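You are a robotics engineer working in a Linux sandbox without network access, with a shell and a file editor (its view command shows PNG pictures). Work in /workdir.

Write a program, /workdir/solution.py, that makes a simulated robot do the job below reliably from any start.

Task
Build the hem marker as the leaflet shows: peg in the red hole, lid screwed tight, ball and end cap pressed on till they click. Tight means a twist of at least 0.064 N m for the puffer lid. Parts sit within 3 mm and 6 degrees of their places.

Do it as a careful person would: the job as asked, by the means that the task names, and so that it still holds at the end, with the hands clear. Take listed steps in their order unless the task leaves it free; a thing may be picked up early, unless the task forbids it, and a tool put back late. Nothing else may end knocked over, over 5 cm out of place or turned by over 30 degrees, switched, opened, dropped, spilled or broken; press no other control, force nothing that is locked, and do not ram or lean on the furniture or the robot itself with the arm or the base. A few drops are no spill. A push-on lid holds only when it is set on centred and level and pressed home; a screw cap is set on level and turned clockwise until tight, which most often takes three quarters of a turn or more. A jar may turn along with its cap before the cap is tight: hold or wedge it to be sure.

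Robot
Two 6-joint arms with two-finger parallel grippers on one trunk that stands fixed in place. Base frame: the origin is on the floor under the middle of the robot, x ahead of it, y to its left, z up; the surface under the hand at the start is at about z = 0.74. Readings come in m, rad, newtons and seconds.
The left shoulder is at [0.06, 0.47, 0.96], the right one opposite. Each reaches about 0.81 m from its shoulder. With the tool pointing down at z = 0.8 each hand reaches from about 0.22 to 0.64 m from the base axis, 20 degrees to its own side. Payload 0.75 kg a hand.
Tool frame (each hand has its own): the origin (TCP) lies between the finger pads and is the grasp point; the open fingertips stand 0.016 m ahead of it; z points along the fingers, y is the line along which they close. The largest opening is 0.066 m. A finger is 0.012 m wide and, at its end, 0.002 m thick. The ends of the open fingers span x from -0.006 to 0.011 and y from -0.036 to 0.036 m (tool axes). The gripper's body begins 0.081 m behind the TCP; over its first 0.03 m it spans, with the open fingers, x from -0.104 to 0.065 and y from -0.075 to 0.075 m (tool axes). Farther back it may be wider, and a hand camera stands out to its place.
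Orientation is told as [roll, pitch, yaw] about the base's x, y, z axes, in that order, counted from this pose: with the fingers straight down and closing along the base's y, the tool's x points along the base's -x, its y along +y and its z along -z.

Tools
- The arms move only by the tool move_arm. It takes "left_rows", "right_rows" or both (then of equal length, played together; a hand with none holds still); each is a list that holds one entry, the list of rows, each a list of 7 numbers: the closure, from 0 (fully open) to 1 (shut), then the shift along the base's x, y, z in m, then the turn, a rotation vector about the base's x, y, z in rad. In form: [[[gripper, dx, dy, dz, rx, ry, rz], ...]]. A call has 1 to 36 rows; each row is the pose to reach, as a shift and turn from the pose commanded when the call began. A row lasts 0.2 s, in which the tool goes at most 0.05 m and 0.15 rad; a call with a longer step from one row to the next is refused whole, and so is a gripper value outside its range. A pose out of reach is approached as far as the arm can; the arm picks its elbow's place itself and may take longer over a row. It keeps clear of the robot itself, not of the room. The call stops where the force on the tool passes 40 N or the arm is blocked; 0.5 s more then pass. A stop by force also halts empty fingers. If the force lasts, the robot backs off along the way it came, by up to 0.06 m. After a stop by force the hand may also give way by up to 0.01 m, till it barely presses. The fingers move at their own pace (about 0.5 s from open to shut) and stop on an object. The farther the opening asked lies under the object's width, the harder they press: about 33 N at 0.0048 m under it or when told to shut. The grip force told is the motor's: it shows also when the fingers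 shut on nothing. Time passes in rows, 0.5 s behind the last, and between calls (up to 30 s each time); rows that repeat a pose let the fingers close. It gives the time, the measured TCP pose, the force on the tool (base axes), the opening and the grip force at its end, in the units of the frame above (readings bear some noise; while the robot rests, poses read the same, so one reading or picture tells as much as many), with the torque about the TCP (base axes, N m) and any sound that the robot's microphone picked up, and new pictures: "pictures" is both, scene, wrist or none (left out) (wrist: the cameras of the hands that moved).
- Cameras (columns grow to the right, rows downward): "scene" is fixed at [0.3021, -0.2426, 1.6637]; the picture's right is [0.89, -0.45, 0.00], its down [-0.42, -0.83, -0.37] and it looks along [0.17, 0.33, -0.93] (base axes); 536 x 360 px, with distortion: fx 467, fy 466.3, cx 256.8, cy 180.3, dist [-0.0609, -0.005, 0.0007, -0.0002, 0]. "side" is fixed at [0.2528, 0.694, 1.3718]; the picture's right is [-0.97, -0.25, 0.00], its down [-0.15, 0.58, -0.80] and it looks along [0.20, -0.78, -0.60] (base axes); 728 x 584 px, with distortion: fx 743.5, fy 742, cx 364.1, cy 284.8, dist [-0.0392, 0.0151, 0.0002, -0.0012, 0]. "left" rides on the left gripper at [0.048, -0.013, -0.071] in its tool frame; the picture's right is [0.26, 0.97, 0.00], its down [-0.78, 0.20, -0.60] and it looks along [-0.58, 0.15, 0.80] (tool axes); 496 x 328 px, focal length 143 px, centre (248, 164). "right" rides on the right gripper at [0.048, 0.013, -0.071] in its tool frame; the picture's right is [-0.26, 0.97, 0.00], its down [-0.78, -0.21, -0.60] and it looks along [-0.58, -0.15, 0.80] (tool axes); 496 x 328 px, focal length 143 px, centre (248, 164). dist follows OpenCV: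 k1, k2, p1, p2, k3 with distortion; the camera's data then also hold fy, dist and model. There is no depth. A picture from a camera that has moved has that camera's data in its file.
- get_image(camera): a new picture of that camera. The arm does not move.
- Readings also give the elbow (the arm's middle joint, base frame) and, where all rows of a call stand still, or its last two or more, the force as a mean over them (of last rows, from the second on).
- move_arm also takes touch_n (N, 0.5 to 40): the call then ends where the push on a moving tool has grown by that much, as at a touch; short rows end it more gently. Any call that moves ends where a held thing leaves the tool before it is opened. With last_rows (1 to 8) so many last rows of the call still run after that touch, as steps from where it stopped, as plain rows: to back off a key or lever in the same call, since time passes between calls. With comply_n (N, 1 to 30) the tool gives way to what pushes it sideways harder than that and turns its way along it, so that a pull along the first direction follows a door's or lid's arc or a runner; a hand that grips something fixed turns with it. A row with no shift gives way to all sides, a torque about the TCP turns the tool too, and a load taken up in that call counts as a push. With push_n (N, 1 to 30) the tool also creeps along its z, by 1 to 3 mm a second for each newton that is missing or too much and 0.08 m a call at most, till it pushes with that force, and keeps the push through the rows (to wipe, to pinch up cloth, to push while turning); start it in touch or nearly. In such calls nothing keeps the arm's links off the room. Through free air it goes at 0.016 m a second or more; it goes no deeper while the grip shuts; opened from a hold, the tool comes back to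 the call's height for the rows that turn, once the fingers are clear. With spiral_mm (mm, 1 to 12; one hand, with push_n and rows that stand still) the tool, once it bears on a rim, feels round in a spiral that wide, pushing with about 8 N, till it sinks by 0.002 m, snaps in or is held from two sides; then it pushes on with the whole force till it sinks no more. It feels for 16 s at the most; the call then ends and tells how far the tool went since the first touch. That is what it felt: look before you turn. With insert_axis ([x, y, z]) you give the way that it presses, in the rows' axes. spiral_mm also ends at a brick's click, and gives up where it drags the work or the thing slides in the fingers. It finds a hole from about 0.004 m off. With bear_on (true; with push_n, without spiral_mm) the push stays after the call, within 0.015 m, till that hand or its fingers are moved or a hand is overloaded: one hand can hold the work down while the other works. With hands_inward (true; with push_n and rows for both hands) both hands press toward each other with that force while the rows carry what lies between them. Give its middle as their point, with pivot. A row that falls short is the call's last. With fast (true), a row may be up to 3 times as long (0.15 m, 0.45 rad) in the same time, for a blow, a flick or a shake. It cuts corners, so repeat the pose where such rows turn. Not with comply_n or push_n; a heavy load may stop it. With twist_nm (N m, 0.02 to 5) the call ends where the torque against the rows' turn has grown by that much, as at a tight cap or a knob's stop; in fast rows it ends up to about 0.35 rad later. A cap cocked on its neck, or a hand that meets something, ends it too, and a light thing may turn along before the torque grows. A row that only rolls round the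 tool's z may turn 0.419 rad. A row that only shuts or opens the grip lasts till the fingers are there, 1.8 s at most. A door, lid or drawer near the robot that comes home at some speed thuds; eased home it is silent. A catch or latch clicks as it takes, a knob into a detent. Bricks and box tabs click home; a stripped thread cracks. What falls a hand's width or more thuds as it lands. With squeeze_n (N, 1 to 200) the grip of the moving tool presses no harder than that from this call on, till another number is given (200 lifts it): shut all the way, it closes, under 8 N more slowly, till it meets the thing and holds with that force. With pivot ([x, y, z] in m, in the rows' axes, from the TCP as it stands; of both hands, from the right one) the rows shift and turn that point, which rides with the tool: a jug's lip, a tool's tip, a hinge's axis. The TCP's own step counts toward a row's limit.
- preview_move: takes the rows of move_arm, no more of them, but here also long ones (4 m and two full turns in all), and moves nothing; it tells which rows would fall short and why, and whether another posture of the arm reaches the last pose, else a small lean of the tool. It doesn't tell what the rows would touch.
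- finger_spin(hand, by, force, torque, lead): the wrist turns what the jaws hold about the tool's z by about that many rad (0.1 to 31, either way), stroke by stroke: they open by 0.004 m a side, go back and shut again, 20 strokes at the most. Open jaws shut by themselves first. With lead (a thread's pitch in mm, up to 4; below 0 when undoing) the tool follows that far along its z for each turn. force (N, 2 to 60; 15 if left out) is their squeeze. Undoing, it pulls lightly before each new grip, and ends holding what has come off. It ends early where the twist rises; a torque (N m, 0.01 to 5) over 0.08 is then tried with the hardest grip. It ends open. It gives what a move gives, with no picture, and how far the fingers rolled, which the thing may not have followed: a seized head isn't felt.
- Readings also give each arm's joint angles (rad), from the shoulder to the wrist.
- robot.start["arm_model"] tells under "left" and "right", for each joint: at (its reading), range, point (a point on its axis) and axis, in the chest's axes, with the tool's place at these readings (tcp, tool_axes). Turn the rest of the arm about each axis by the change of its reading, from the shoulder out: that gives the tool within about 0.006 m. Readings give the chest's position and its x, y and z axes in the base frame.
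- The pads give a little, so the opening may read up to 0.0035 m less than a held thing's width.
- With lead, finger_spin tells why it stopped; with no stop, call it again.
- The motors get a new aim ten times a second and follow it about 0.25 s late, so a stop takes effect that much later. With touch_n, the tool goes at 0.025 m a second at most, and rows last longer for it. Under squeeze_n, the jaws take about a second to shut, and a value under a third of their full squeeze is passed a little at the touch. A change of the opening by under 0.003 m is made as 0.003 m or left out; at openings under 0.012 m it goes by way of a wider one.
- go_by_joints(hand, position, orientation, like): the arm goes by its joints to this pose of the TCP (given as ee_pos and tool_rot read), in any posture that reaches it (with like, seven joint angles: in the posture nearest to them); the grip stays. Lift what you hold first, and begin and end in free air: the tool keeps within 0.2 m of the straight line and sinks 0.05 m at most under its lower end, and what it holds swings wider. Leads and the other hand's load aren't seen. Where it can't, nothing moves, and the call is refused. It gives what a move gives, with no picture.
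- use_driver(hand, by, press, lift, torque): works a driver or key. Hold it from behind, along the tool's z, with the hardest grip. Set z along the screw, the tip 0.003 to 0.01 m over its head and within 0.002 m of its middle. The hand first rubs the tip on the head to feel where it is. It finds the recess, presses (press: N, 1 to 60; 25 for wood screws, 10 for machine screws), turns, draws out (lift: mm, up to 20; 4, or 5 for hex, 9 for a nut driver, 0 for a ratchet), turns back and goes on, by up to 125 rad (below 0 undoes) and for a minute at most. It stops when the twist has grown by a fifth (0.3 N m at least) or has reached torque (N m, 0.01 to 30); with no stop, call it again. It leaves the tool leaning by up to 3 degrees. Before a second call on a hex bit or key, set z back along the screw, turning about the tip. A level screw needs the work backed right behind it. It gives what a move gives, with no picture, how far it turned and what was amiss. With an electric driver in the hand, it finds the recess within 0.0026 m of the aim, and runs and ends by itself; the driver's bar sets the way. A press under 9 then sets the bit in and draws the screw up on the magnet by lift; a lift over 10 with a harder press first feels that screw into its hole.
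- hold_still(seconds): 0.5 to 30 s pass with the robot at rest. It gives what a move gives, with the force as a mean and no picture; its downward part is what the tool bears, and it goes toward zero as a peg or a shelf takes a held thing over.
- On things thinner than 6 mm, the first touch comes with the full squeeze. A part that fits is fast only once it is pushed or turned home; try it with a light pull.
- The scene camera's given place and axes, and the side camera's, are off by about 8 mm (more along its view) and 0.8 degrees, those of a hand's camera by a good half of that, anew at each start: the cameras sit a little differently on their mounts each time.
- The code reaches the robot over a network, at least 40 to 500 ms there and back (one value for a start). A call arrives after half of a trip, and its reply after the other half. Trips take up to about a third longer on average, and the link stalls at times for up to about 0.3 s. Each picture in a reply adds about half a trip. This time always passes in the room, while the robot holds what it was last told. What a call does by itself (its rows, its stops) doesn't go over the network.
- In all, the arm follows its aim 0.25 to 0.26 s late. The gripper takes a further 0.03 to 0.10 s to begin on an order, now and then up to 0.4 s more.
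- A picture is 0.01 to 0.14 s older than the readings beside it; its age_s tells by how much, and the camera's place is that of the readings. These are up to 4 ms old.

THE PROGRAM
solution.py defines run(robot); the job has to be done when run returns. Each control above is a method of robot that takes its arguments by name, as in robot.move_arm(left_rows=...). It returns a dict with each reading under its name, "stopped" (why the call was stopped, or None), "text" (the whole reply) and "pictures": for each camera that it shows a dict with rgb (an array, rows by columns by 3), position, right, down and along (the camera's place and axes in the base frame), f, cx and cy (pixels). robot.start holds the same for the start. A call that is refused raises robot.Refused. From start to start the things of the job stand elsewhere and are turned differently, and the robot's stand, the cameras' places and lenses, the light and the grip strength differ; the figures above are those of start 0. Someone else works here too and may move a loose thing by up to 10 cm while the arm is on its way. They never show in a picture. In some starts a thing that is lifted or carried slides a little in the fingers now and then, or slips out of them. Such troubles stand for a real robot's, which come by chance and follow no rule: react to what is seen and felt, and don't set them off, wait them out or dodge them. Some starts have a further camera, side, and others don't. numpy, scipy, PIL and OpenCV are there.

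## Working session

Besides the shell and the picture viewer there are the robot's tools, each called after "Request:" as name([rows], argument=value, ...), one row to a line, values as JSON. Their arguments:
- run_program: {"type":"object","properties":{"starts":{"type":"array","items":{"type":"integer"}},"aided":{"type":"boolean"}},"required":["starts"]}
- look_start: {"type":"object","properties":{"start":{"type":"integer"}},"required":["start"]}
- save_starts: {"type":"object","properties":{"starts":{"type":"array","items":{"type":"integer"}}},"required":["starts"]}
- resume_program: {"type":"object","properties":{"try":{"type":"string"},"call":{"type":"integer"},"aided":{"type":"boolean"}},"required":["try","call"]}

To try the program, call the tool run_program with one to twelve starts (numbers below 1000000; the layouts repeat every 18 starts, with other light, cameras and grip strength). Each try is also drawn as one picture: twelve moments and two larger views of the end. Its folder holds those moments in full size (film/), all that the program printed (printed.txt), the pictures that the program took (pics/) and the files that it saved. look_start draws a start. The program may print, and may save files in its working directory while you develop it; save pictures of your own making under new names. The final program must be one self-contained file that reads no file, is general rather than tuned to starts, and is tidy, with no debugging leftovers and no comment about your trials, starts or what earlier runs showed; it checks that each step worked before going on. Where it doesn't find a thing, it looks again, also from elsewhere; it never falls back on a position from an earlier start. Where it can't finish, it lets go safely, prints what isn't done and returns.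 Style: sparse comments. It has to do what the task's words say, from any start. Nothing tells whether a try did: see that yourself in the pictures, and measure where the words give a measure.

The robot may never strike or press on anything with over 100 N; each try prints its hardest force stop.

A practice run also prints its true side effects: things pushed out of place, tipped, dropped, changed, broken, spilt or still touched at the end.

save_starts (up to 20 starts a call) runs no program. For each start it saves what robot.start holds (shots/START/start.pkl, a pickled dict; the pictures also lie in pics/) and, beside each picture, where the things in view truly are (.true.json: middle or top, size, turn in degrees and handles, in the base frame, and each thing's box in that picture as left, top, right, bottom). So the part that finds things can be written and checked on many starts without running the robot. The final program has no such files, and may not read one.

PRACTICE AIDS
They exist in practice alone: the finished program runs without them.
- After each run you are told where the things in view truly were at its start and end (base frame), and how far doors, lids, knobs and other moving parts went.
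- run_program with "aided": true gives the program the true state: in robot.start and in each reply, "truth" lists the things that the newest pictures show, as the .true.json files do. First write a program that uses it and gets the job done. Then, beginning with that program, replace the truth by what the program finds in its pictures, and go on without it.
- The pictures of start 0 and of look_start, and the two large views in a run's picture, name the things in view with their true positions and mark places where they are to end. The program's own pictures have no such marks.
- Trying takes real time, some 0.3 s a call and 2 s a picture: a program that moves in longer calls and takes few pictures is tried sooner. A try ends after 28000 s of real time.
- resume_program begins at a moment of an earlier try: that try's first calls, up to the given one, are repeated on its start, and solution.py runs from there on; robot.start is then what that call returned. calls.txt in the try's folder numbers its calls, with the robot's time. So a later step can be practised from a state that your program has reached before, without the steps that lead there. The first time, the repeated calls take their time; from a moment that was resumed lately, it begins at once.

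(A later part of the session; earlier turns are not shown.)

View /workdir/runs/002_start3/pics/000_side.png

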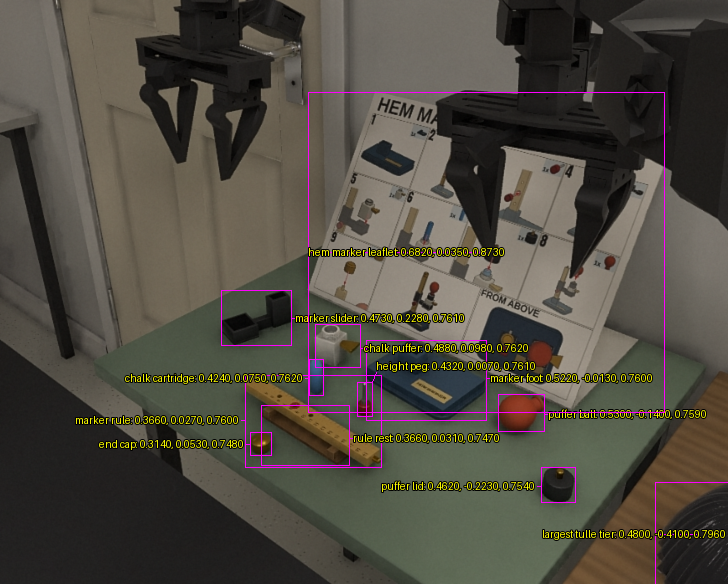

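```bash
mkdir -p /workdir/dev && cd /workdir && cat > dev/base0.py <<'EOF'
import numpy as np, pickle, time
from scipy.spatial.transform import Rotation as Rot
R0 = np.diag([-1., 1., -1.])
def rv(v): return Rot.from_rotvec(v).as_matrix()
def lg(R): return Rot.from_matrix(R).as_rotvec()
def down(yaw=0., tilt=0., tdir=None):
    R = rv([0,0,yaw]) @ rv([0,tilt,0]) @ R0
    return R
class Rig:
    def __init__(s, robot):
        s.r = robot; s.o = robot.start; s.g = {'left':0., 'right':0.}; s.log=[]
    def pose(s, h):
        return np.array(s.o[h+'_ee_pos']), Rot.from_euler('xyz', s.o[h+'_tool_rot']).as_matrix() @ R0
    def rec(s, tag, o):
        s.o = o; s.log.append((tag, o)); return o
    def rel(s, h, dp, dr=(0,0,0), g=None, step=0.03, rstep=0.13, hold=0, tag='', **k):
        dp=np.array(dp,float); dr=np.array(dr,float)
        if g is not None: s.g[h]=g
        n = max(1, int(np.ceil(max(np.linalg.norm(dp)/step, np.linalg.norm(dr)/rstep))))
        rows = [[s.g[h], *(dp*(i+1)/n), *(dr*(i+1)/n)] for i in range(n)]
        rows += [rows[-1]]*hold
        o = s.r.move_arm(**{h+'_rows':[[list(map(float,r)) for r in rows]]}, **k)
        if o['stopped']: print('STOP', tag, o['stopped'])
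        return s.rec(tag, o)
    def to(s, h, p, R, **k):
        p0,Rc = s.pose(h)
        return s.rel(h, np.array(p)-p0, lg(R@Rc.T), **k)
    def pic(s, cam, tag=''):
        o = s.r.get_image(camera=cam)
        s.log.append((tag, o)); return o
    def save(s, name='log.pkl'):
        pickle.dump(s.log, open(name,'wb'))
def truth(o, name):
    for t in o['truth']:
        if t['name']==name: return t
EOF
cat dev/base0.py > solution.py; cat >> solution.py <<'EOF'

def run(robot):
    g = Rig(robot)
    print(type(robot.start['truth']), str(robot.start['truth'])[:600])
    print([a for a in dir(robot) if not a.startswith('_')])
    o = g.rel('left', [0,0,0], hold=1, tag='still'); print(o['text'])
    o = g.pic('left'); print(o.keys()); print(o['text'])
    for h, d in (('left',[0,0,-0.05]),('left',[0.002,0,0]),('left',[0.002,0,0]),('left',[0.002,0,0]),('left',[-0.002,0,0]),('left',[-0.002,0,0]),('left',[-0.002,0,0]),
                 ('left',[0,0.001,0]),('left',[0,0.001,0]),('left',[0,0.001,0]),('left',[0,0.001,0]),('left',[0,0.001,0]),('left',[0,-0.001,0]),('left',[0,-0.001,0]),('left',[0,-0.001,0]),('left',[0,-0.001,0]),('left',[0,-0.001,0]),
                 ('left',[0,0,0.002]),('left',[0,0,0.002]),('left',[0,0,0.002]),('left',[0,0,0.002]),('left',[0,0,-0.002]),('left',[0,0,-0.002]),('left',[0,0,-0.002]),('left',[0,0,-0.002]),('left',[0,0,0]),('left',[0,0,0])):
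        p0,Ra=g.pose(h); t=time.time()
        o=g.rel(h,d)
        p1,Rb=g.pose(h)
        print(d, np.round((p1-p0)*1000,1), np.round(np.degrees(lg(Rb@Ra.T)),2), o['left_wrist_force'], o['left_joint angles'], o['clock'], round(time.time()-t,2))
    g.save()
EOF
```

```text
(no output)
```

Request:
run_program(starts=[0], aided=true)

```text
start 0: the program ran to its end; ended at 23 s after 29 calls; force stops 0; side effects: none; picture: runs/003_start0/film.png
truly, at the start (base frame, m): marker foot middle [0.58, 0.006, 0.76], turned 53.0 degrees; marker rule middle [0.462, 0.04, 0.76], turned 177.0 degrees; height peg middle [0.415, 0.131, 0.761], turned -68.0 degrees; marker slider middle [0.492, 0.254, 0.761], turned 103.0 degrees; chalk puffer middle [0.538, -0.156, 0.762], turned 80.0 degrees; chalk cartridge middle [0.595, -0.197, 0.762], turned -84.0 degrees; puffer lid middle [0.455, -0.163, 0.754], turned -57.0 degrees; puffer ball middle [0.624, -0.123, 0.759], turned 22.0 degrees; end cap middle [0.641, 0.141, 0.748], turned 65.0 degrees; rule rest middle [0.463, 0.044, 0.747], turned -93.0 degrees; neck ruff middle [0.395, -0.395, 0.745], turned 90.0 degrees; model bodice middle [0.384, -0.495, 0.78], turned -90.0 degrees; largest tulle tier middle [0.58, -0.41, 0.796], turned 90.0 degrees
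truly, at the end (base frame, m): marker foot middle [0.58, 0.006, 0.76], turned 53.0 degrees; marker rule middle [0.462, 0.04, 0.76], turned 177.0 degrees; height peg middle [0.415, 0.131, 0.761], turned -68.0 degrees; marker slider middle [0.492, 0.254, 0.761], turned 103.0 degrees; chalk puffer middle [0.538, -0.156, 0.762], turned 80.0 degrees; chalk cartridge middle [0.595, -0.197, 0.762], turned -84.0 degrees; puffer lid middle [0.455, -0.163, 0.754], turned -57.0 degrees; puffer ball middle [0.624, -0.123, 0.759], turned 22.0 degrees; end cap middle [0.641, 0.141, 0.748], turned 65.0 degrees; rule rest middle [0.463, 0.044, 0.747], turned -93.0 degrees; neck ruff middle [0.395, -0.395, 0.745], turned 90.0 degrees; model bodice middle [0.384, -0.495, 0.78], turned -90.0 degrees; largest tulle tier middle [0.58, -0.41, 0.796], turned 90.0 degrees
6] [ 0.    0.   -0.11] [3.6, -2.8, 1.5] [0.906, 0.337, 0.0, 1.408, 0.0, 1.419, 0.901] 7.0 0.95
[0, 0.001, 0] [-1.4  0.5 -2.3] [ 0.17  0.23 -0.06] [5.0, -4.4, 1.3] [0.908, 0.337, 0.0, 1.415, 0.0, 1.415, 0.902] 7.8 0.97
[0, 0.001, 0] [-0.2  0.1 -0.1] [0. 0. 0.] [4.0, -4.9, 1.5] [0.909, 0.337, 0.0, 1.415, 0.0, 1.415, 0.902] 8.7 0.98
[0, 0.001, 0] [-0.5  0.6 -1.3] [ 0.23  0.11 -0.  ] [3.3, -5.9, 1.6] [0.909, 0.337, 0.0, 1.421, 0.0, 1.414, 0.902] 9.5 0.89
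[0, 0.001, 0] [-0.2  0.2 -0.1] [0. 0. 0.] [3.5, -5.0, 0.8] [0.909, 0.335, 0.0, 1.422, 0.0, 1.414, 0.902] 10.3 0.94
[0, 0.001, 0] [-0.9  1.3 -0.9] [ 0.06  0.06 -0.  ] [5.6, -5.8, -0.3] [0.909, 0.333, 0.0, 1.428, 0.0, 1.412, 0.902] 11.1 0.95
[0, -0.001, 0] [-0.1  0.1  0. ] [0. 0. 0.] [3.7, -5.3, 0.5] [0.908, 0.333, 0.0, 1.429, 0.0, 1.412, 0.902] 11.9 1.45
[0, -0.001, 0] [0.1 0.  0.1] [0. 0. 0.] [1.6, -2.3, -0.4] [0.908, 0.333, 0.0, 1.429, 0.0, 1.412, 0.902] 12.7 0.83
[0, -0.001, 0] [-0.1  0.   0.1] [0. 0. 0.] [-0.3, -0.9, -1.7] [0.908, 0.333, 0.0, 1.429, 0.0, 1.412, 0.902] 13.5 0.96
[0, -0.001, 0] [0.1 0.  0.1] [0. 0. 0.] [-0.5, 2.4, -2.0] [0.908, 0.333, 0.0, 1.429, 0.0, 1.412, 0.902] 14.3 0.89
[0, -0.001, 0] [-0.1  0.   0.2] [0. 0. 0.] [-2.5, 3.5, -1.9] [0.908, 0.333, 0.0, 1.428, 0.0, 1.412, 0.902] 15.1 0.88
[0, 0, 0.002] [-0.1  0.1  1.3] [ 0.12  0.11 -0.06] [-1.7, 3.5, -2.5] [0.909, 0.333, 0.0, 1.422, 0.0, 1.419, 0.902] 15.9 1.07
[0, 0, 0.002] [ 0.8 -1.   2.3] [-0.12 -0.11  0.  ] [-2.4, 3.4, -2.1] [0.909, 0.333, 0.0, 1.415, 0.0, 1.426, 0.902] 16.7 0.92
[0, 0, 0.002] [-0.3  0.3  1.1] [0.12 0.11 0.06] [-1.3, 2.8, -2.2] [0.909, 0.333, 0.0, 1.412, 0.0, 1.431, 0.902] 17.6 1.52
[0, 0, 0.002] [-0.3  0.1  1.5] [ 0.11  0.06 -0.  ] [-1.4, 2.9, -2.2] [0.909, 0.333, 0.0, 1.407, 0.0, 1.438, 0.902] 18.4 0.81
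[0, 0, -0.002] [ 0.2 -0.3  0.2] [-0.11 -0.06  0.  ] [0.3, 0.5, -0.5] [0.909, 0.333, 0.0, 1.407, 0.0, 1.436, 0.902] 19.2 0.81
[0, 0, -0.002] [ 0.7 -1.  -0.1] [-0.17 -0.17  0.  ] [0.4, -0.3, -0.8] [0.909, 0.332, 0.0, 1.407, 0.0, 1.431, 0.904] 20.0 0.78
[0, 0, -0.002] [ 0.9 -1.1  0.1] [-0.4  -0.34  0.01] [1.4, -1.6, 1.7] [0.909, 0.332, 0.0, 1.407, 0.0, 1.422, 0.904] 20.8 0.74
[0, 0, -0.002] [ 0.6 -0.7 -0.2] [-0.23 -0.17  0.  ] [1.5, -1.2, 2.5] [0.909, 0.332, 0.0, 1.408, 0.0, 1.417, 0.904] 21.6 0.75
[0, 0, 0] [ 0.   0.  -0.2] [0. 0. 0.] [1.4, -1.6, 2.1] [0.909, 0.332, 0.0, 1.408, 0.0, 1.417, 0.904] 22.4 0.88
[0, 0, 0] [-0.1  0.  -0.1] [0.   0.11 0.  ] [1.8, -2.9, 1.7] [0.909, 0.332, 0.0, 1.408, 0.0, 1.417, 0.904] 23.2 1.54
```

```bash
cd /workdir; head -c 5000 runs/003_start0/printed.txt; ls runs/003_start0 runs/003_start0/pics; head -5 runs/003_start0/calls.txt
```

```text
<class 'list'> [{'name': 'marker foot', 'centre': [0.58, 0.006, 0.76], 'size': [0.13, 0.09, 0.04], 'yaw': 53.0, 'tilt': 0, 'foot_top_z': [0.74, 0.78]}, {'name': 'marker rule', 'centre': [0.462, 0.04, 0.76], 'size': [0.02, 0.012, 0.198], 'yaw': 177.0, 'tilt': 90, 'foot_top_z': [0.754, 0.766]}, {'name': 'height peg', 'centre': [0.415, 0.131, 0.761], 'size': [0.016, 0.016, 0.043], 'yaw': -68.0, 'tilt': 0, 'foot_top_z': [0.74, 0.783]}, {'name': 'marker slider', 'centre': [0.492, 0.254, 0.761], 'size': [0.09, 0.037, 0.042], 'yaw': 103.0, 'tilt': 0, 'foot_top_z': [0.74, 0.782]}, {'name': 'chalk puffer', 'centre': 
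['Refused', 'start']
clock: 1.0
left_ee_pos: [0.3325, 0.1178, 1.0214]
left_tool_rot: [0.021, 0.015, -0.004]
left_wrist_force: [-1.9, 2.9, -1.4]
left_mean force: [-1.67, 2.09, -1.16]
left_wrist_torque: [-0.07, -0.04, -0.03]
left_width: 0.0659
left_grasp_force: 0.0
left_joint angles: [0.913, 0.319, 0.0, 1.269, 0.0, 1.581, 0.908]
left_elbow: [0.1519, 0.3511, 1.226]
right_ee_pos: [0.3099, -0.1699, 1.0452]
right_tool_rot: [-0.016, 0.014, 0.005]
right_wrist_force: [-0.1, -0.4, 0.1]
right_mean force: [-0.2, -0.59, -0.9]
right_wrist_torque: [-0.08, 0.01, -0.07]
right_width: 0.0659
right_grasp_force: 0.0
right_joint angles: [0.876, 0.12, 0.0, 1.471, 0.002, 1.573, 0.871]
right_elbow: [0.1212, -0.397, 1.2511]
left joints allow a turn about the tool's z of: [3.84, -2.094]
chest position: [-0.0002, -0.0001, 0.96]
chest axes: [[1.0, 0.0, 0.0], [0.0, 1.0, 0.0], [0.0, 0.0, 1.0]]
dict_keys(['stopped', 'text', 'taken', 'truth', 'pictures'])
taken
[0, 0, -0.05] [  0.3  -0.8 -42.7] [-0.8  -0.57  0.07] [-0.1, -0.1, 2.0] [0.913, 0.323, 0.0, 1.407, 0.0, 1.422, 0.908] 2.2 1.96
[0.002, 0, 0] [ 0.4  0.1 -2.3] [ 0.17  0.11 -0.  ] [-1.8, 0.9, 0.5] [0.911, 0.328, 0.0, 1.407, 0.0, 1.419, 0.908] 3.0 1.41
[0.002, 0, 0] [ 0.5  0.2 -2.1] [ 0.23  0.17 -0.  ] [-2.7, 3.2, -1.3] [0.911, 0.332, 0.0, 1.407, 0.0, 1.419, 0.906] 3.8 1.2
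[0.002, 0, 0] [ 2.1  1.9 -1.6] [0.23 0.23 0.05] [-4.5, 5.3, -2.4] [0.904, 0.337, 0.0, 1.405, 0.0, 1.422, 0.901] 4.6 1.76
[-0.002, 0, 0] [ 0.1 -0.1  0. ] [0. 0. 0.] [-1.8, 2.1, -0.2] [0.904, 0.337, 0.0, 1.405, 0.0, 1.422, 0.901] 5.4 1.26
[-0.002, 0, 0] [ 0.3 -0.3 -0.1] [-0.11 -0.11  0.  ] [2.3, -1.4, 0.4] [0.904, 0.337, 0.0, 1.405, 0.0, 1.421, 0.901] 6.2 1.91
[-0.002, 0, 0] [-0.9 -0.5 -0.6] [ 0.    0.   -0.11] [3.6, -2.8, 1.5] [0.906, 0.337, 0.0, 1.408, 0.0, 1.419, 0.901] 7.0 0.95
[0, 0.001, 0] [-1.4  0.5 -2.3] [ 0.17  0.23 -0.06] [5.0, -4.4, 1.3] [0.908, 0.337, 0.0, 1.415, 0.0, 1.415, 0.902] 7.8 0.97
[0, 0.001, 0] [-0.2  0.1 -0.1] [0. 0. 0.] [4.0, -4.9, 1.5] [0.909, 0.337, 0.0, 1.415, 0.0, 1.415, 0.902] 8.7 0.98
[0, 0.001, 0] [-0.5  0.6 -1.3] [ 0.23  0.11 -0.  ] [3.3, -5.9, 1.6] [0.909, 0.337, 0.0, 1.421, 0.0, 1.414, 0.902] 9.5 0.89
[0, 0.001, 0] [-0.2  0.2 -0.1] [0. 0. 0.] [3.5, -5.0, 0.8] [0.909, 0.335, 0.0, 1.422, 0.0, 1.414, 0.902] 10.3 0.94
[0, 0.001, 0] [-0.9  1.3 -0.9] [ 0.06  0.06 -0.  ] [5.6, -5.8, -0.3] [0.909, 0.333, 0.0, 1.428, 0.0, 1.412, 0.902] 11.1 0.95
[0, -0.001, 0] [-0.1  0.1  0. ] [0. 0. 0.] [3.7, -5.3, 0.5] [0.908, 0.333, 0.0, 1.429, 0.0, 1.412, 0.902] 11.9 1.45
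[0, -0.001, 0] [0.1 0.  0.1] [0. 0. 0.] [1.6, -2.3, -0.4] [0.908, 0.333, 0.0, 1.429, 0.0, 1.412, 0.902] 12.7 0.83
[0, -0.001, 0] [-0.1  0.   0.1] [0. 0. 0.] [-0.3, -0.9, -1.7] [0.908, 0.333, 0.0, 1.429, 0.0, 1.412, 0.902] 13.5 0.96
[0, -0.001, 0] [0.1 0.  0.1] [0. 0. 0.] [-0.5, 2.4, -2.0] [0.908, 0.333, 0.0, 1.429, 0.0, 1.412, 0.902] 14.3 0.89
[0, -0.001, 0] [-0.1  0.   0.2] [0. 0. 0.] [-2.5, 3.5, -1.9] [0.908, 0.333, 0.0, 1.428, 0.0, 1.412, 0.902] 15.1 0.88
[0, 0, 0.002] [-0.1  0.1  1.3] [ 0.12  0.11 -0.06] [-1.7, 3.5, -2.5] [0.909, 0.333, 0.0, 1.422, 0.0, 1.419, 0.902] 15.9 1.07
[0, 0, 0.002] [ 0.8 -1.   2.3] [-0.12 -0.11  0.  ] [-2.4, 3.4, -2.1] [0.909, 0.333, 0.0, 1.415, 0.0, 1.426, 0.902] 16.7 0.92
[0, 0, 0.002] [-0.3  0.3  1.1] [0.12 0.11 0.06] [-1.3, 2.8, -2.2] [0.909, 0.333, 0.0, 1.412, 0.0, 1.431, 0.902] 17.6 1.52
[0, 0, 0.002] [-0.3  0.1  1.5] [ 0.11  0.06 -0.  ] [-1.4, 2.9, -2.2] [0.909, 0.333, 0.0, 1.407, 0.0, 1.438, 0.902] 18.4 0.81
[0, 0, -0.002] [ 0.2 -0.3  0.2] [-0.11 -0.06  0.  ] [0.3, 0.5, -0.5] [0.909, 0.333, 0.0, 1.407, 0.0, 1.436, 0.902] 19.2 0.81
[0, 0, -0.002] [ 0.7 -1.  -0.1] [-0.17 -0.17  0.  ] [0.4, -0.3, -0.8] [0.909, 0.332, 0.0, 1.407, 0.0, 1.431, 0.904] 20.0 0.78
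[0, 0, -0.002] [ 0.9 -1.1  0.1] [-0.4  -0.34  0.01] [1.4, -1.6, 1.7] [0.909, 0.332, 0.0, 1.407, 0.0, 1.422, 0.904] 20.8 0.74
[0, 0, -0.002] [ 0.6 -0.7 -0.2] [-0.23 -0.17  0.  ] [1.5, -1.2, 2.5] [0.909, 0.332, 0.0, 1.408, 0.0, 1.417, 0.904] 21.6 0.75
[0, 0, 0] [ 0.   0.  -0.2] [0. 0. 0.] [1.4, -1.6, 2.1] [0.909, 0.332, 0.0, 1.408, 0.0, 1.417, 0.904] 22.4 0.88
[0, 0, 0] [-0.1  0.  -0.1] [0.   0.11 0.  ] [1.8, -2.9, 1.7] [0.909, 0.332, 0.0, 1.408, 0.0, 1.417, 0.904] 23.2 1.54
runs/003_start0:
calls.txt
film
film.png
log.pkl
pics
printed.txt
solution.py

runs/003_start0/pics:
000_left.json
000_left.png
000_right.json
000_right.png
000_scene.json
000_scene.png
000_side.json
000_side.png
002_left.json
002_left.png
1 1.0 s move_arm
2 1.1 s get_image
3 2.2 s move_arm
4 3.0 s move_arm
5 3.8 s move_arm
```

```bash
cd /workdir && cat > dev/kin0.py <<'EOF'
J6 = [0,1,3,4,5,6]
class Kin:
    def __init__(s, start, h):
        m = start['arm_model'][h]; c = np.array(start['chest position']); c=np.array([0,0,0.96])
        s.at = np.array(m['at'])[J6]; s.pt = np.array(m['point'])[J6] + c
        s.ax = np.array(m['axis'])[J6]; s.ax /= np.linalg.norm(s.ax,axis=1)[:,None]
        s.rng = np.array(m['range'])[J6]
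        s.p = np.array(m['tcp']) + c; u,_,vt = np.linalg.svd(np.array(m['tool_axes']).T); s.R = u@vt
    def fk(s, q, jac=False):
        R = np.eye(3); t = np.zeros(3); ax=[]; pt=[]
        for i in range(6):
            ax.append(R@s.ax[i]); pt.append(R@s.pt[i]+t)
            Ri = rv(s.ax[i]*(q[i]-s.at[i])); t = t + R@(s.pt[i]-Ri@s.pt[i]); R = R@Ri
        p = R@s.p+t; Rt = R@s.R
        if not jac: return p, Rt
        ax=np.array(ax); pt=np.array(pt)
        return p, Rt, np.vstack([np.cross(ax, p-pt).T, ax.T])
    def ik(s, p, R, q):
        q = np.array(q,float)
        for _ in range(60):
            p0,Rc,J = s.fk(q,True); e = np.r_[p-p0, lg(R@Rc.T)]
            if np.abs(e).max()<1e-6: break
            d = np.linalg.solve(J.T@J+1e-6*np.eye(6), J.T@e); q += d*min(1,0.3/np.abs(d).max())
        return q
EOF
cat dev/base0.py dev/kin0.py > solution.py; cat >> solution.py <<'EOF'

def run(robot):
    np.set_printoptions(suppress=True, linewidth=200, precision=2)
    g = Rig(robot); h='left'; K = Kin(robot.start,h)
    def qread():
        p,R = g.pose(h); return K.ik(p,R,np.array(g.o[h+'_joint angles'])[J6])
    qc = qread(); q00=qc.copy()
    def cmd(qs, tag=''):
        nonlocal qc
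        p0,Rc = K.fk(qc); rows=[]
        for q in qs:
            p,R = K.fk(q); rows.append([0.]+list(map(float,p-p0))+list(map(float,lg(R@Rc.T))))
        g.rec(tag, robot.move_arm(left_rows=[rows])); qc = np.array(qs[-1]); show(tag)
    def show(tag):
        q=qread(); p,R,J=K.fk(q,True); w=np.r_[g.o[h+'_wrist_force'],g.o[h+'_wrist_torque']]
        print('%-8s'%tag, g.o['clock'], 'err', (q-qc)*1000, 'enc-ik', (np.array(g.o[h+'_joint angles'])[J6]-q)*1000, 'tau', J.T@w, g.o['stopped'] or '')
    show('start')
    g.rec('', robot.hold_still(seconds=2)); show('hold2')
    cmd([qc]*2,'still')
    g.rec('', robot.hold_still(seconds=2)); show('hold2')
    for amp in (0.04,-0.04,-0.04,0.04):
        d = amp*np.array([1,1,-1,1,1,1.])
        cmd([qc+d*(i+1)/3 for i in range(3)], 'step%.2f'%amp)
        for s in (0.5,0.5,1,2,4):
            g.rec('', robot.hold_still(seconds=s)); show('hold%.1f'%s)
    for k in range(14):
        cmd([qc-0.002*np.array([1,1,-1,1,1,1.])]*2, 'creep')
    p,R = g.pose(h)
    tgt=[0.4,0.15,0.9]
    g.rec('', robot.go_by_joints(hand=h, position=tgt, orientation=[0,0,0])); print(g.o['text'])
    qc = K.ik(np.array(tgt),R0,qread()); show('gbj')
    for s in (0.5,2):
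        g.rec('', robot.hold_still(seconds=s)); show('hold%.1f'%s)
    for amp in (0.04,-0.04,-0.04,0.04):
        d = amp*np.array([1,1,-1,1,1,1.])
        cmd([qc+d*(i+1)/3 for i in range(3)]+[qc+d]*3, 'step%.2f'%amp)
    print(robot.preview_move(left_rows=[[[0,0.3,0,0,0,0,0],[0,0.3,0,0,0,1.5,0]]]))
    g.save()
EOF
```

```text
(no output)
```

Request:
run_program(starts=[0])

```text
start 0: the program ran to its end; ended at 82 s after 49 calls; force stops 0; side effects: none; picture: runs/004_start0/film.png
truly, at the start (base frame, m): marker foot middle [0.58, 0.006, 0.76], turned 53.0 degrees; marker rule middle [0.462, 0.04, 0.76], turned 177.0 degrees; height peg middle [0.415, 0.131, 0.761], turned -68.0 degrees; marker slider middle [0.492, 0.254, 0.761], turned 103.0 degrees; chalk puffer middle [0.538, -0.156, 0.762], turned 80.0 degrees; chalk cartridge middle [0.595, -0.197, 0.762], turned -84.0 degrees; puffer lid middle [0.455, -0.163, 0.754], turned -57.0 degrees; puffer ball middle [0.624, -0.123, 0.759], turned 22.0 degrees; end cap middle [0.641, 0.141, 0.748], turned 65.0 degrees; rule rest middle [0.463, 0.044, 0.747], turned -93.0 degrees; neck ruff middle [0.395, -0.395, 0.745], turned 90.0 degrees; model bodice middle [0.384, -0.495, 0.78], turned -90.0 degrees; largest tulle tier middle [0.58, -0.41, 0.796], turned 90.0 degrees
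truly, at the end (base frame, m): marker foot middle [0.58, 0.006, 0.76], turned 53.0 degrees; marker rule middle [0.462, 0.04, 0.76], turned 177.0 degrees; height peg middle [0.415, 0.131, 0.761], turned -68.0 degrees; marker slider middle [0.492, 0.254, 0.761], turned 103.0 degrees; chalk puffer middle [0.538, -0.156, 0.762], turned 80.0 degrees; chalk cartridge middle [0.595, -0.197, 0.762], turned -84.0 degrees; puffer lid middle [0.455, -0.163, 0.754], turned -57.0 degrees; puffer ball middle [0.624, -0.123, 0.759], turned 22.0 degrees; end cap middle [0.641, 0.141, 0.748], turned 65.0 degrees; rule rest middle [0.463, 0.044, 0.747], turned -93.0 degrees; neck ruff middle [0.395, -0.395, 0.745], turned 90.0 degrees; hem marker leaflet middle [0.782, -0.013, 0.873], turned -88.0 degrees; model bodice middle [0.384, -0.495, 0.78], turned -90.0 degrees; largest tulle tier middle [0.58, -0.41, 0.796], turned 90.0 degrees

creep    67.3 err [ 6.81 13.05 -5.55 -0.18  6.33 11.5 ] enc-ik [-0.66 -0.5  -0.28 -0.09  0.83 -0.39] tau [ 0.15  0.39 -0.53  0.12 -0.56  0.02] 
creep    68.3 err [ 6.43 14.9  -7.01  2.42  7.11 11.13] enc-ik [-0.29 -0.34 -0.82 -0.69  0.05 -0.02] tau [ 0.29  0.35 -0.35  0.21 -0.42  0.08] 
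creep    69.3 err [ 5.6  16.41 -8.27  4.39  8.8  10.3 ] enc-ik [ 0.54  0.15 -1.55 -0.66  0.36  0.8 ] tau [ 0.19  0.33 -0.57  0.13 -0.6   0.02] 
clock: 70.5
left_ee_pos: [0.3988, 0.1508, 0.897]
left_tool_rot: [0.006, 0.005, 0.003]
left_wrist_force: [-0.1, -1.2, 2.5]
left_wrist_torque: [0.08, -0.02, 0.03]
left_width: 0.0659
left_grasp_force: 0.1
left_joint angles: [0.756, 0.459, 0.0, 1.473, 0.0, 1.218, 0.759]
left_elbow: [0.1959, 0.3422, 1.2029]
right_ee_pos: [0.3099, -0.1697, 1.0448]
right_tool_rot: [-0.012, 0.014, 0.005]
right_wrist_force: [-0.8, 0.1, 0.9]
right_wrist_torque: [0.02, 0.01, 0.01]
right_width: 0.0659
right_grasp_force: 0.2
right_joint angles: [0.876, 0.119, 0.0, 1.475, 0.003, 1.567, 0.871]
right_elbow: [0.1199, -0.3972, 1.2508]
chest position: [-0.0002, -0.0001, 0.96]
chest axes: [[1.0, 0.0, 0.0], [0.0, 1.0, 0.0], [0.0, 0.0, 1.0]]
gbj      70.5 err [ 0.91  3.99  4.06 -0.97 -0.3   4.23] enc-ik [ 0.12 -0.4   1.54  0.32 -1.09  0.83] tau [ 0.41 -1.17 -0.89  0.12 -0.11  0.03] 
hold0.5  71.6 err [ 1.36  4.83  5.87 -0.97 -2.95  4.68] enc-ik [-0.33 -1.24  1.74  0.32 -1.44 -1.62] tau [-0.18 -0.54 -0.66 -0.09 -0.17  0.  ] 
hold2.0  74.2 err [ 0.61  6.19  6.83 -0.29 -3.13  2.68] enc-ik [ 0.42 -0.6   0.77 -0.36 -1.26  0.38] tau [-0.03 -0.46  0.04 -0.03  0.22  0.05] 
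step0.04 76.0 err [-1.93  6.16 19.08 -5.35 -4.14 -3.38] enc-ik [-1.05  1.43  0.53 -0.3  -0.25  0.44] tau [ 0.17  0.68  2.09 -0.09  1.21 -0.1 ] 
step-0.04 77.8 err [ 6.75 34.11 -1.3  -2.47  5.31  7.27] enc-ik [-0.73 -0.52 -0.1  -0.18  0.3  -0.22] tau [ 0.41 -0.08 -1.58  0.27 -1.09  0.08] 
step-0.04 79.6 err [ 0.81 32.43 -0.17  0.62  2.22  3.99] enc-ik [ 0.22  1.17 -1.23  0.73  1.4  -0.93] tau [-0.08  0.09 -2.06  0.03 -1.51  0.03] 
step0.04 81.4 err [-2.66  4.88 22.37 -7.57 -8.4  -5.01] enc-ik [-0.32 -1.29  1.24 -0.07  0.02  0.06] tau [ 0.14  0.7   2.13 -0.04  1.18 -0.12] 
{'stopped': None, 'text': 'left hand would fall short: row 1, 2 (row 1: the arm is stretched; short by 0.144 m and 0.0 rad; no clear posture reaches the last pose from here)', 'left hand would fall short': 'row 1, 2 (row 1: the arm is stretched; short by 0.144 m and 0.0 rad; no clear posture reaches the last pose from here)', 'pictures': {}}
```

```bash
cd /workdir; cat $(ls -d runs/* | tail -1)/printed.txt | cut -c1-220
```

```text
start    0.0 err [0. 0. 0. 0. 0. 0.] enc-ik [ 1.14  0.55 -0.83 -1.27  2.16  1.11] tau [ 0.31  0.04 -0.15  0.17 -0.15 -0.  ] 
hold2    2.6 err [ 0.72  0.93 -2.   -1.65  4.84  0.7 ] enc-ik [ 0.42 -0.37 -0.83  0.39  0.33  0.41] tau [-0.07  0.26  0.94 -0.04  0.57 -0.03] 
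still    3.6 err [ 0.72  0.93 -2.   -1.65  4.84  0.7 ] enc-ik [ 0.42 -0.37 -0.83  0.39  0.33  0.41] tau [-0.03  0.29  0.78 -0.03  0.37 -0.01] 
hold2    6.2 err [ 0.86  1.22 -2.76 -1.65  5.32  0.83] enc-ik [ 0.28 -0.66 -0.06  0.38 -0.15  0.28] tau [-0.3  -0.03  0.45 -0.17  0.35 -0.03] 
step0.04 7.4 err [ -4.52 -11.6   14.12  -4.03  -5.92  -4.87] enc-ik [ 0.67  0.16  0.05  0.76 -0.91 -0.02] tau [-0.19  0.56  1.87 -0.19  1.18 -0.04] 
hold0.5  8.5 err [ -2.35 -10.97  13.6   -3.51  -3.3   -3.74] enc-ik [-0.5  -0.48 -0.43  0.24  0.46  0.85] tau [-0.07  0.96  2.28 -0.11  1.28 -0.07] 
hold0.5  9.6 err [ -2.1  -10.35  12.67  -3.49  -2.98  -3.47] enc-ik [-0.76 -1.09  0.51  0.23  0.15  0.58] tau [ 0.29  0.62  1.83  0.11  1.11 -0.1 ] 
hold1.0  11.2 err [ -1.97 -10.06  11.55  -3.49  -2.17  -3.32] enc-ik [-0.88 -1.38 -0.38  0.22 -0.67  0.42] tau [-0.14  0.52  1.67 -0.13  1.04 -0.07] 
hold2.0  13.8 err [-1.72 -9.43 11.26 -3.47 -2.51 -3.08] enc-ik [-1.14 -0.01 -2.09  0.2   0.68  0.18] tau [-0.15  0.3   1.65 -0.1   1.13 -0.05] 
hold4.0  18.4 err [-0.56 -8.57  9.19 -5.02 -2.52 -1.88] enc-ik [-0.3   1.12 -2.01  1.75  0.68 -1.01] tau [-0.52  0.3   1.13 -0.27  0.72 -0.05] 
step-0.04 19.6 err [ 4.39 15.91 -9.11  3.62  4.86  1.2 ] enc-ik [-0.25  0.64 -0.71  0.12  0.3   0.91] tau [ 0.34 -0.24 -1.93  0.19 -1.39  0.08] 
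hold0.5  20.7 err [ 4.03 14.5  -6.98  3.6   4.14  0.83] enc-ik [ 0.11  0.05 -0.85  0.13  1.02  0.27] tau [ 0.2  -0.18 -1.85  0.13 -1.37  0.04] 
hold0.5  21.8 err [ 3.28 14.06 -6.64  3.58  4.25  0.08] enc-ik [-0.13  0.49 -1.19  0.15  0.91  1.03] tau [-0.07 -0.78 -2.08  0.06 -1.25  0.07] 
hold1.0  23.4 err [ 3.01 13.46 -6.06  3.57  4.27 -0.19] enc-ik [0.13 1.09 0.24 0.16 0.89 1.29] tau [ 0.02 -0.45 -1.85  0.11 -1.2   0.11] 
hold2.0  26.0 err [ 2.61 12.56 -5.04  3.55  4.15 -0.59] enc-ik [ 0.54  0.99 -0.78  0.18  1.01  1.7 ] tau [-0.28 -0.26 -1.73 -0.09 -1.26  0.03] 
hold4.0  30.6 err [ 2.55 11.21 -3.65  3.55  4.12 -0.64] enc-ik [ 0.59  0.35 -1.17  0.18  1.04  1.75] tau [ 0.28  0.02 -1.18  0.15 -0.96  0.04] 
step-0.04 31.8 err [  1.13  17.98 -11.31   7.05   6.23   1.34] enc-ik [ 0.01  0.57  1.48 -1.31 -1.06 -1.23] tau [ 0.28  0.25 -1.55  0.19 -1.32  0.06] 
hold0.5  32.9 err [  1.61  17.76 -10.53   1.94   3.94   1.08] enc-ik [-0.47 -1.21  0.7  -0.2  -0.78 -0.98] tau [ 0.21 -0.29 -1.98  0.13 -1.38  0.03] 
hold0.5  34.0 err [ 1.64 17.25 -9.76  1.94  3.7   1.12] enc-ik [-0.5  -0.69  1.94 -0.2  -0.53 -1.01] tau [-0.06 -0.28 -2.   -0.01 -1.41  0.01] 
hold1.0  35.6 err [ 1.35 16.68 -8.93  1.94  3.42  0.84] enc-ik [-0.21 -0.13  1.11 -0.21 -0.25 -0.73] tau [ 0.11 -0.26 -1.98  0.06 -1.41  0.04] 
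hold2.0  38.2 err [ 1.23 15.88 -8.07  1.94  3.36  0.73] enc-ik [-0.09 -1.33  2.25 -0.21 -0.2  -0.62] tau [-0.17 -0.21 -1.54 -0.04 -1.11  0.05] 
hold4.0  42.8 err [ 0.71 13.7  -5.85  1.94  3.3   0.2 ] enc-ik [ 0.43 -1.15  2.03 -0.21 -0.13 -0.1 ] tau [-0.13  0.01 -1.25 -0.06 -0.97  0.03] 
step0.04 44.0 err [ -4.16 -10.22  10.59  -4.04  -3.46  -5.09] enc-ik [ 0.3  -1.23  0.59 -0.23  0.63  0.19] tau [-0.42  0.91  2.16 -0.24  1.23 -0.03] 
hold0.5  45.1 err [-3.9  -9.63  9.71 -4.   -3.17 -2.83] enc-ik [ 1.05  0.18 -0.54 -0.27  0.33 -0.06] tau [-0.33  0.85  2.09 -0.2   1.22 -0.06] 
hold0.5  46.2 err [-3.76 -9.34  8.95 -3.99 -2.69 -2.69] enc-ik [ 0.91 -0.1   0.22 -0.27 -0.14 -0.2 ] tau [-0.15  0.51  1.66 -0.11  1.03 -0.03] 
hold1.0  47.8 err [-3.67 -8.54  7.42 -3.99 -1.96 -2.6 ] enc-ik [ 0.81 -0.91  1.76 -0.28 -0.87 -0.29] tau [-0.15  0.22  1.41 -0.11  1.   -0.08] 
hold2.0  50.5 err [-3.18 -8.71  7.32 -3.37 -2.48 -2.11] enc-ik [ 0.32 -0.74  0.85 -0.9  -0.35 -0.78] tau [-0.05  0.51  1.5  -0.07  0.9  -0.07] 
hold4.0  55.0 err [-1.78 -8.17  6.17 -4.95 -3.11 -2.68] enc-ik [-1.08  0.72 -0.    0.68  0.28 -0.21] tau [ 0.04 -0.11  0.98  0.02  0.87 -0.  ] 
creep    56.1 err [-0.48 -5.25  2.82 -1.39  0.56 -1.41] enc-ik [-0.38 -0.19  1.36 -0.88 -0.4   0.52] tau [-0.42 -0.17  1.1  -0.27  0.93 -0.03] 
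creep    57.1 err [ 1.52 -3.26  0.49  0.61  2.89  0.59] enc-ik [-0.38 -0.19  1.68 -0.88 -0.73  0.52] tau [ 0.33 -0.33  0.18  0.12  0.32  0.01] 
creep    58.1 err [ 3.33 -1.02 -1.53  2.64  4.68  4.4 ] enc-ik [-0.19 -0.42  1.7  -0.91 -0.52 -1.29] tau [ 0.05  0.12  0.17 -0.    0.05  0.04] 
creep    59.1 err [ 4.96 -0.43 -1.8   1.14  1.08  5.11] enc-ik [ 0.19  0.99 -0.03  0.6   0.08 -0.  ] tau [-0.11  0.07 -0.13 -0.02 -0.13  0.04] 
creep    60.1 err [ 3.79  1.44 -3.95  3.09  3.34  3.94] enc-ik [ 0.36  1.11  0.12  0.64 -0.17  1.17] tau [ 0.32 -0.1  -0.6   0.22 -0.38  0.07] 
creep    61.1 err [ 5.78  3.45 -5.32  2.41  0.03  6.01] enc-ik [ 0.37  1.1  -0.51 -0.68  2.14  1.1 ] tau [-0.05 -0.4  -1.09  0.01 -0.62  0.06] 
creep    62.1 err [ 3.94  5.78 -7.14  5.96  2.75  6.14] enc-ik [ 0.21  0.78 -0.69 -2.23  1.41 -0.03] tau [ 0.25 -0.29 -1.2   0.17 -0.82  0.05] 
creep    63.1 err [ 4.15  8.27 -8.19  3.59  2.39  8.45] enc-ik [ 1.    0.28  1.36  1.14 -2.22 -0.34] tau [ 0.2  -0.27 -1.54  0.16 -1.    0.06] 
creep    64.1 err [ 4.3   9.41 -7.91  5.57  2.94  8.62] enc-ik [-1.16  1.14 -0.92  1.16 -0.78 -0.51] tau [-0.11 -0.08 -0.78  0.04 -0.55  0.09] 
creep    65.3 err [ 2.39 10.59 -2.29  2.69 -0.65  6.92] enc-ik [ 0.75 -0.04  0.47  0.04 -0.19  0.19] tau [ 0.16 -0.27 -1.2   0.06 -0.84  0.  ] 
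creep    66.3 err [ 5.05 12.18 -3.97  2.82  3.79  9.61] enc-ik [ 0.09  0.38  0.14  0.91  1.37 -0.5 ] tau [ 0.5   0.7  -0.27  0.25 -0.66  0.01] 
creep    67.3 err [ 6.81 13.05 -5.55 -0.18  6.33 11.5 ] enc-ik [-0.66 -0.5  -0.28 -0.09  0.83 -0.39] tau [ 0.15  0.39 -0.53  0.12 -0.56  0.02] 
creep    68.3 err [ 6.43 14.9  -7.01  2.42  7.11 11.13] enc-ik [-0.29 -0.34 -0.82 -0.69  0.05 -0.02] tau [ 0.29  0.35 -0.35  0.21 -0.42  0.08] 
creep    69.3 err [ 5.6  16.41 -8.27  4.39  8.8  10.3 ] enc-ik [ 0.54  0.15 -1.55 -0.66  0.36  0.8 ] tau [ 0.19  0.33 -0.57  0.13 -0.6   0.02] 
clock: 70.5
left_ee_pos: [0.3988, 0.1508, 0.897]
left_tool_rot: [0.006, 0.005, 0.003]
left_wrist_force: [-0.1, -1.2, 2.5]
left_wrist_torque: [0.08, -0.02, 0.03]
left_width: 0.0659
left_grasp_force: 0.1
left_joint angles: [0.756, 0.459, 0.0, 1.473, 0.0, 1.218, 0.759]
left_elbow: [0.1959, 0.3422, 1.2029]
right_ee_pos: [0.3099, -0.1697, 1.0448]
right_tool_rot: [-0.012, 0.014, 0.005]
right_wrist_force: [-0.8, 0.1, 0.9]
right_wrist_torque: [0.02, 0.01, 0.01]
right_width: 0.0659
right_grasp_force: 0.2
right_joint angles: [0.876, 0.119, 0.0, 1.475, 0.003, 1.567, 0.871]
right_elbow: [0.1199, -0.3972, 1.2508]
chest position: [-0.0002, -0.0001, 0.96]
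chest axes: [[1.0, 0.0, 0.0], [0.0, 1.0, 0.0], [0.0, 0.0, 1.0]]
gbj      70.5 err [ 0.91  3.99  4.06 -0.97 -0.3   4.23] enc-ik [ 0.12 -0.4   1.54  0.32 -1.09  0.83] tau [ 0.41 -1.17 -0.89  0.12 -0.11  0.03] 
hold0.5  71.6 err [ 1.36  4.83  5.87 -0.97 -2.95  4.68] enc-ik [-0.33 -1.24  1.74  0.32 -1.44 -1.62] tau [-0.18 -0.54 -0.66 -0.09 -0.17  0.  ] 
hold2.0  74.2 err [ 0.61  6.19  6.83 -0.29 -3.13  2.68] enc-ik [ 0.42 -0.6   0.77 -0.36 -1.26  0.38] tau [-0.03 -0.46  0.04 -0.03  0.22  0.05] 
step0.04 76.0 err [-1.93  6.16 19.08 -5.35 -4.14 -3.38] enc-ik [-1.05  1.43  0.53 -0.3  -0.25  0.44] tau [ 0.17  0.68  2.09 -0.09  1.21 -0.1 ] 
step-0.04 77.8 err [ 6.75 34.11 -1.3  -2.47  5.31  7.27] enc-ik [-0.73 -0.52 -0.1  -0.18  0.3  -0.22] tau [ 0.41 -0.08 -1.58  0.27 -1.09  0.08] 
step-0.04 79.6 err [ 0.81 32.43 -0.17  0.62  2.22  3.99] enc-ik [ 0.22  1.17 -1.23  0.73  1.4  -0.93] tau [-0.08  0.09 -2.06  0.03 -1.51  0.03] 
step0.04 81.4 err [-2.66  4.88 22.37 -7.57 -8.4  -5.01] enc-ik [-0.32 -1.29  1.24 -0.07  0.02  0.06] tau [ 0.14  0.7   2.13 -0.04  1.18 -0.12] 
{'stopped': None, 'text': 'left hand would fall short: row 1, 2 (row 1: the arm is stretched; short by 0.144 m and 0.0 rad; no clear posture reaches the last pose from here)', 'left hand would fall short': 'row 1, 2 (row
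```

```bash
cd /workdir && cat > dev/mv0.py <<'EOF'
SH = {'left':np.array([0.06,0.47,0.96]), 'right':np.array([0.06,-0.47,0.96])}
class Arm0:
    def __init__(s, g, h):
        s.g=g; s.h=h; s.K=Kin(g.r.start,h); s.qc=s.q()
    def q(s):
        p,R = s.g.pose(s.h); return s.K.ik(p,R,np.array(s.g.o[s.h+'_joint angles'])[J6])
    def send(s, qs, grip=None, tag='', **k):
        if grip is not None: s.g.g[s.h]=grip
        while len(qs):
            part,qs = qs[:36],qs[36:]
            p0,Rc = s.K.fk(s.qc); rows=[]
            for q in part:
                p,R = s.K.fk(q); rows.append([float(s.g.g[s.h])]+list(map(float,p-p0))+list(map(float,lg(R@Rc.T))))
            o=s.g.rec(tag, s.g.r.move_arm(**{s.h+'_rows':[rows]}, **(k if not len(qs) else {}))); s.qc=np.array(part[-1])
            if o['stopped']: print('STOP',tag,o['stopped']); s.qc=s.q(); break
        return o
    def line(s, ways, hold=1, **k):
        q=s.qc.copy(); qs=[]; p0,Ra=s.K.fk(q)
        for p,R in ways:
            w=lg(R@Ra.T); n=max(1,int(np.ceil(max(np.linalg.norm(p-p0)/0.04,np.linalg.norm(w)/0.13))))
            for i in range(n):
                q=s.K.ik(p0+(p-p0)*(i+1)/n, rv(w*(i+1)/n)@Ra, q); qs.append(q)
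            p0,Ra=s.K.fk(q)
        return s.send(qs+[q]*hold, **k)
def radial(h,p,tilt,roll=0.):
    d=np.array(p)-SH[h]; az=np.arctan2(d[1],d[0])
    return rv([0,0,az])@rv([0,-tilt,0])@R0@rv([0,0,roll])
def reach(h,p,R): return np.linalg.norm(np.array(p)-0.2*R[:,2]-SH[h])
EOF
cat dev/base0.py dev/kin0.py dev/mv0.py > solution.py; cat >> solution.py <<'EOF'

def run(robot):
    np.set_printoptions(suppress=True, linewidth=200, precision=2)
    g = Rig(robot); A={h:Arm0(g,h) for h in SH}; t0=time.time()
    T={t['name']:t for t in robot.start['truth']}
    for h in SH:
        sg=1 if h=='left' else -1
        p=np.array([0.33,0.33*sg,1.02]); A[h].line([(p,radial(h,p,0.2))])
    g.pic('scene','scene'); g.pic('side','side')
    for h in SH:
        sg=1 if h=='left' else -1
        for n in ['marker foot','marker rule','height peg','marker slider','chalk puffer','chalk cartridge','puffer lid','puffer ball','end cap']:
            if n not in T: continue
            c=np.array(T[n]['centre'])
            if (c[1]>0)!=(h=='left'): continue
            first=True
            for tilt,roll,dz in ((0,0,0.015),(0,1.3,0.015),(0,-1.3,0.015),(0.45,0,0.012),(0.8,0,0.012)):
                p=c.copy(); p[2]=max(T[n]['foot_top_z'][1]+0.016+dz,0.80)
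                while reach(h,p,radial(h,p,tilt,roll))>0.585: tilt+=0.05
                R=radial(h,p,tilt,roll)
                if tilt>0.4: 
                    u=R[:,2].copy(); u[2]=0; p=p-0.035*u
                p1,R1=g.pose(h)
                ways=[(p,R)]
                if first: ways=[(np.r_[p1[:2],max(p1[2],0.88)],R1),(np.r_[p[:2],0.88],R),(p,R)]
                first=False
                A[h].line(ways,hold=2,tag=n,pictures='wrist')
        p1,R1=g.pose(h)
        p=np.array([0.33,0.33*sg,1.02]); A[h].line([(np.r_[p1[:2],0.9],R1),(p,radial(h,p,0.2))])
    print('real',time.time()-t0)
    g.save()
EOF
```

```text
(no output)
```

Request:
run_program(starts=[6,5,11], aided=true)

```text
start 6: the program ran to its end; ended at 139 s after 51 calls; force stops 0; side effects: none; picture: runs/005_start6/film.png
truly, at the start (base frame, m): marker foot middle [0.509, 0.02, 0.76], turned -89.0 degrees; marker rule middle [0.362, 0.046, 0.76], turned 179.0 degrees; height peg middle [0.402, 0.14, 0.761], turned -79.0 degrees; marker slider middle [0.483, 0.233, 0.761], turned -167.0 degrees; chalk puffer middle [0.344, -0.221, 0.762], turned 168.0 degrees; chalk cartridge middle [0.489, 0.132, 0.762], turned 45.0 degrees; puffer lid middle [0.38, -0.126, 0.754], turned -31.0 degrees; puffer ball middle [0.526, -0.122, 0.759], turned 154.0 degrees; end cap middle [0.546, 0.169, 0.748], turned -103.0 degrees; rule rest middle [0.362, 0.05, 0.747], turned -91.0 degrees; largest tulle tier middle [0.48, -0.41, 0.796], turned 90.0 degrees; neck ruff middle [0.295, -0.395, 0.745], turned 90.0 degrees; hem marker leaflet middle [0.682, 0.035, 0.873], turned -90.0 degrees; model bodice middle [0.284, -0.495, 0.78], turned -90.0 degrees
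truly, at the end (base frame, m): marker foot middle [0.508, 0.02, 0.76], turned -89.0 degrees; marker rule middle [0.362, 0.046, 0.76], turned 179.0 degrees; height peg middle [0.402, 0.14, 0.761], turned -79.0 degrees; marker slider middle [0.483, 0.233, 0.761], turned -167.0 degrees; chalk puffer middle [0.344, -0.221, 0.762], turned 168.0 degrees; chalk cartridge middle [0.489, 0.132, 0.762], turned 45.0 degrees; puffer lid middle [0.38, -0.126, 0.754], turned -31.0 degrees; puffer ball middle [0.526, -0.122, 0.759], turned 154.0 degrees; end cap middle [0.546, 0.169, 0.748], turned -103.0 degrees; rule rest middle [0.362, 0.05, 0.747], turned -91.0 degrees; hem marker leaflet middle [0.682, 0.035, 0.873], turned -90.0 degrees; neck ruff middle [0.295, -0.395, 0.745], turned 90.0 degrees; model bodice middle [0.284, -0.495, 0.78], turned -90.0 degrees; largest tulle tier middle [0.48, -0.41, 0.796], turned 90.0 degrees; neck finial middle [0.355, -0.555, 0.753], turned 90.0 degrees; satin sash middle [0.28, -0.58, 0.754], turned 90.0 degrees
real 188.9887261390686

start 5: the program ran to its end; ended at 166 s after 51 calls; force stops 0; side effects: none; picture: runs/005_start5/film.png
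truly, at the start (base frame, m): marker foot middle [0.498, -0.063, 0.76], turned -87.0 degrees; marker rule middle [0.332, 0.004, 0.76], turned -179.0 degrees; height peg middle [0.359, 0.172, 0.761], turned -3.0 degrees; marker slider middle [0.408, 0.091, 0.761], turned -60.0 degrees; chalk puffer middle [0.435, -0.257, 0.762], turned 35.0 degrees; chalk cartridge middle [0.399, -0.009, 0.762], turned 13.0 degrees; puffer lid middle [0.51, -0.265, 0.754], turned 30.0 degrees; puffer ball middle [0.513, -0.185, 0.759], turned -165.0 degrees; end cap middle [0.523, 0.067, 0.748], turned -134.0 degrees; rule rest middle [0.332, 0.008, 0.747], turned -89.0 degrees; neck ruff middle [0.295, -0.495, 0.745], turned 90.0 degrees; largest tulle tier middle [0.48, -0.51, 0.796], turned 90.0 degrees; hem marker leaflet middle [0.686, -0.079, 0.873], turned -90.0 degrees; model bodice middle [0.284, -0.595, 0.78], turned -90.0 degrees
truly, at the end (base frame, m): marker foot middle [0.498, -0.063, 0.76], turned -87.0 degrees; marker rule middle [0.332, 0.004, 0.76], turned -179.0 degrees; height peg middle [0.359, 0.172, 0.761], turned -3.0 degrees; marker slider middle [0.408, 0.091, 0.761], turned -60.0 degrees; chalk puffer middle [0.435, -0.257, 0.762], turned 35.0 degrees; chalk cartridge middle [0.399, -0.009, 0.762], turned 13.0 degrees; puffer lid middle [0.51, -0.265, 0.754], turned 30.0 degrees; puffer ball middle [0.513, -0.185, 0.759], turned -165.0 degrees; end cap middle [0.523, 0.067, 0.748], turned -134.0 degrees; largest tulle tier middle [0.48, -0.51, 0.796], turned 90.0 degrees; neck ruff middle [0.295, -0.495, 0.745], turned 90.0 degrees; model bodice middle [0.284, -0.595, 0.78], turned -90.0 degrees
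real 213.21264100074768

start 11: the program ran to its end; ended at 164 s after 51 calls; force stops 0; side effects: none; picture: runs/005_start11/film.png
truly, at the start (base frame, m): marker foot middle [0.466, 0.098, 0.76], turned 72.0 degrees; marker rule middle [0.348, 0.021, 0.76], turned -172.0 degrees; height peg middle [0.561, 0.136, 0.761], turned 6.0 degrees; marker slider middle [0.39, 0.238, 0.761], turned -81.0 degrees; chalk puffer middle [0.341, -0.195, 0.762], turned 170.0 degrees; chalk cartridge middle [0.559, -0.189, 0.762], turned 118.0 degrees; puffer lid middle [0.532, -0.034, 0.754], turned -59.0 degrees; puffer ball middle [0.434, -0.163, 0.759], turned 59.0 degrees; end cap middle [0.523, -0.142, 0.748], turned 127.0 degrees; rule rest middle [0.347, 0.025, 0.747], turned -82.0 degrees; neck ruff middle [0.295, -0.395, 0.745], turned 90.0 degrees; hem marker leaflet middle [0.686, 0.026, 0.873], turned -91.0 degrees; largest tulle tier middle [0.48, -0.41, 0.796], turned 90.0 degrees; model bodice middle [0.284, -0.495, 0.78], turned -90.0 degrees
truly, at the end (base frame, m): marker foot middle [0.466, 0.098, 0.76], turned 72.0 degrees; marker rule middle [0.348, 0.021, 0.76], turned -172.0 degrees; height peg middle [0.561, 0.136, 0.761], turned 6.0 degrees; marker slider middle [0.39, 0.238, 0.761], turned -81.0 degrees; chalk puffer middle [0.341, -0.195, 0.762], turned 170.0 degrees; chalk cartridge middle [0.559, -0.189, 0.762], turned 118.0 degrees; puffer lid middle [0.532, -0.034, 0.754], turned -59.0 degrees; puffer ball middle [0.434, -0.163, 0.759], turned 59.0 degrees; end cap middle [0.523, -0.142, 0.748], turned 127.0 degrees; rule rest middle [0.347, 0.025, 0.747], turned -82.0 degrees
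real 217.50155210494995
```

```bash
cd /workdir; ls runs
```

```text
002_start3
003_start0
004_start0
005_start11
005_start5
005_start6
```

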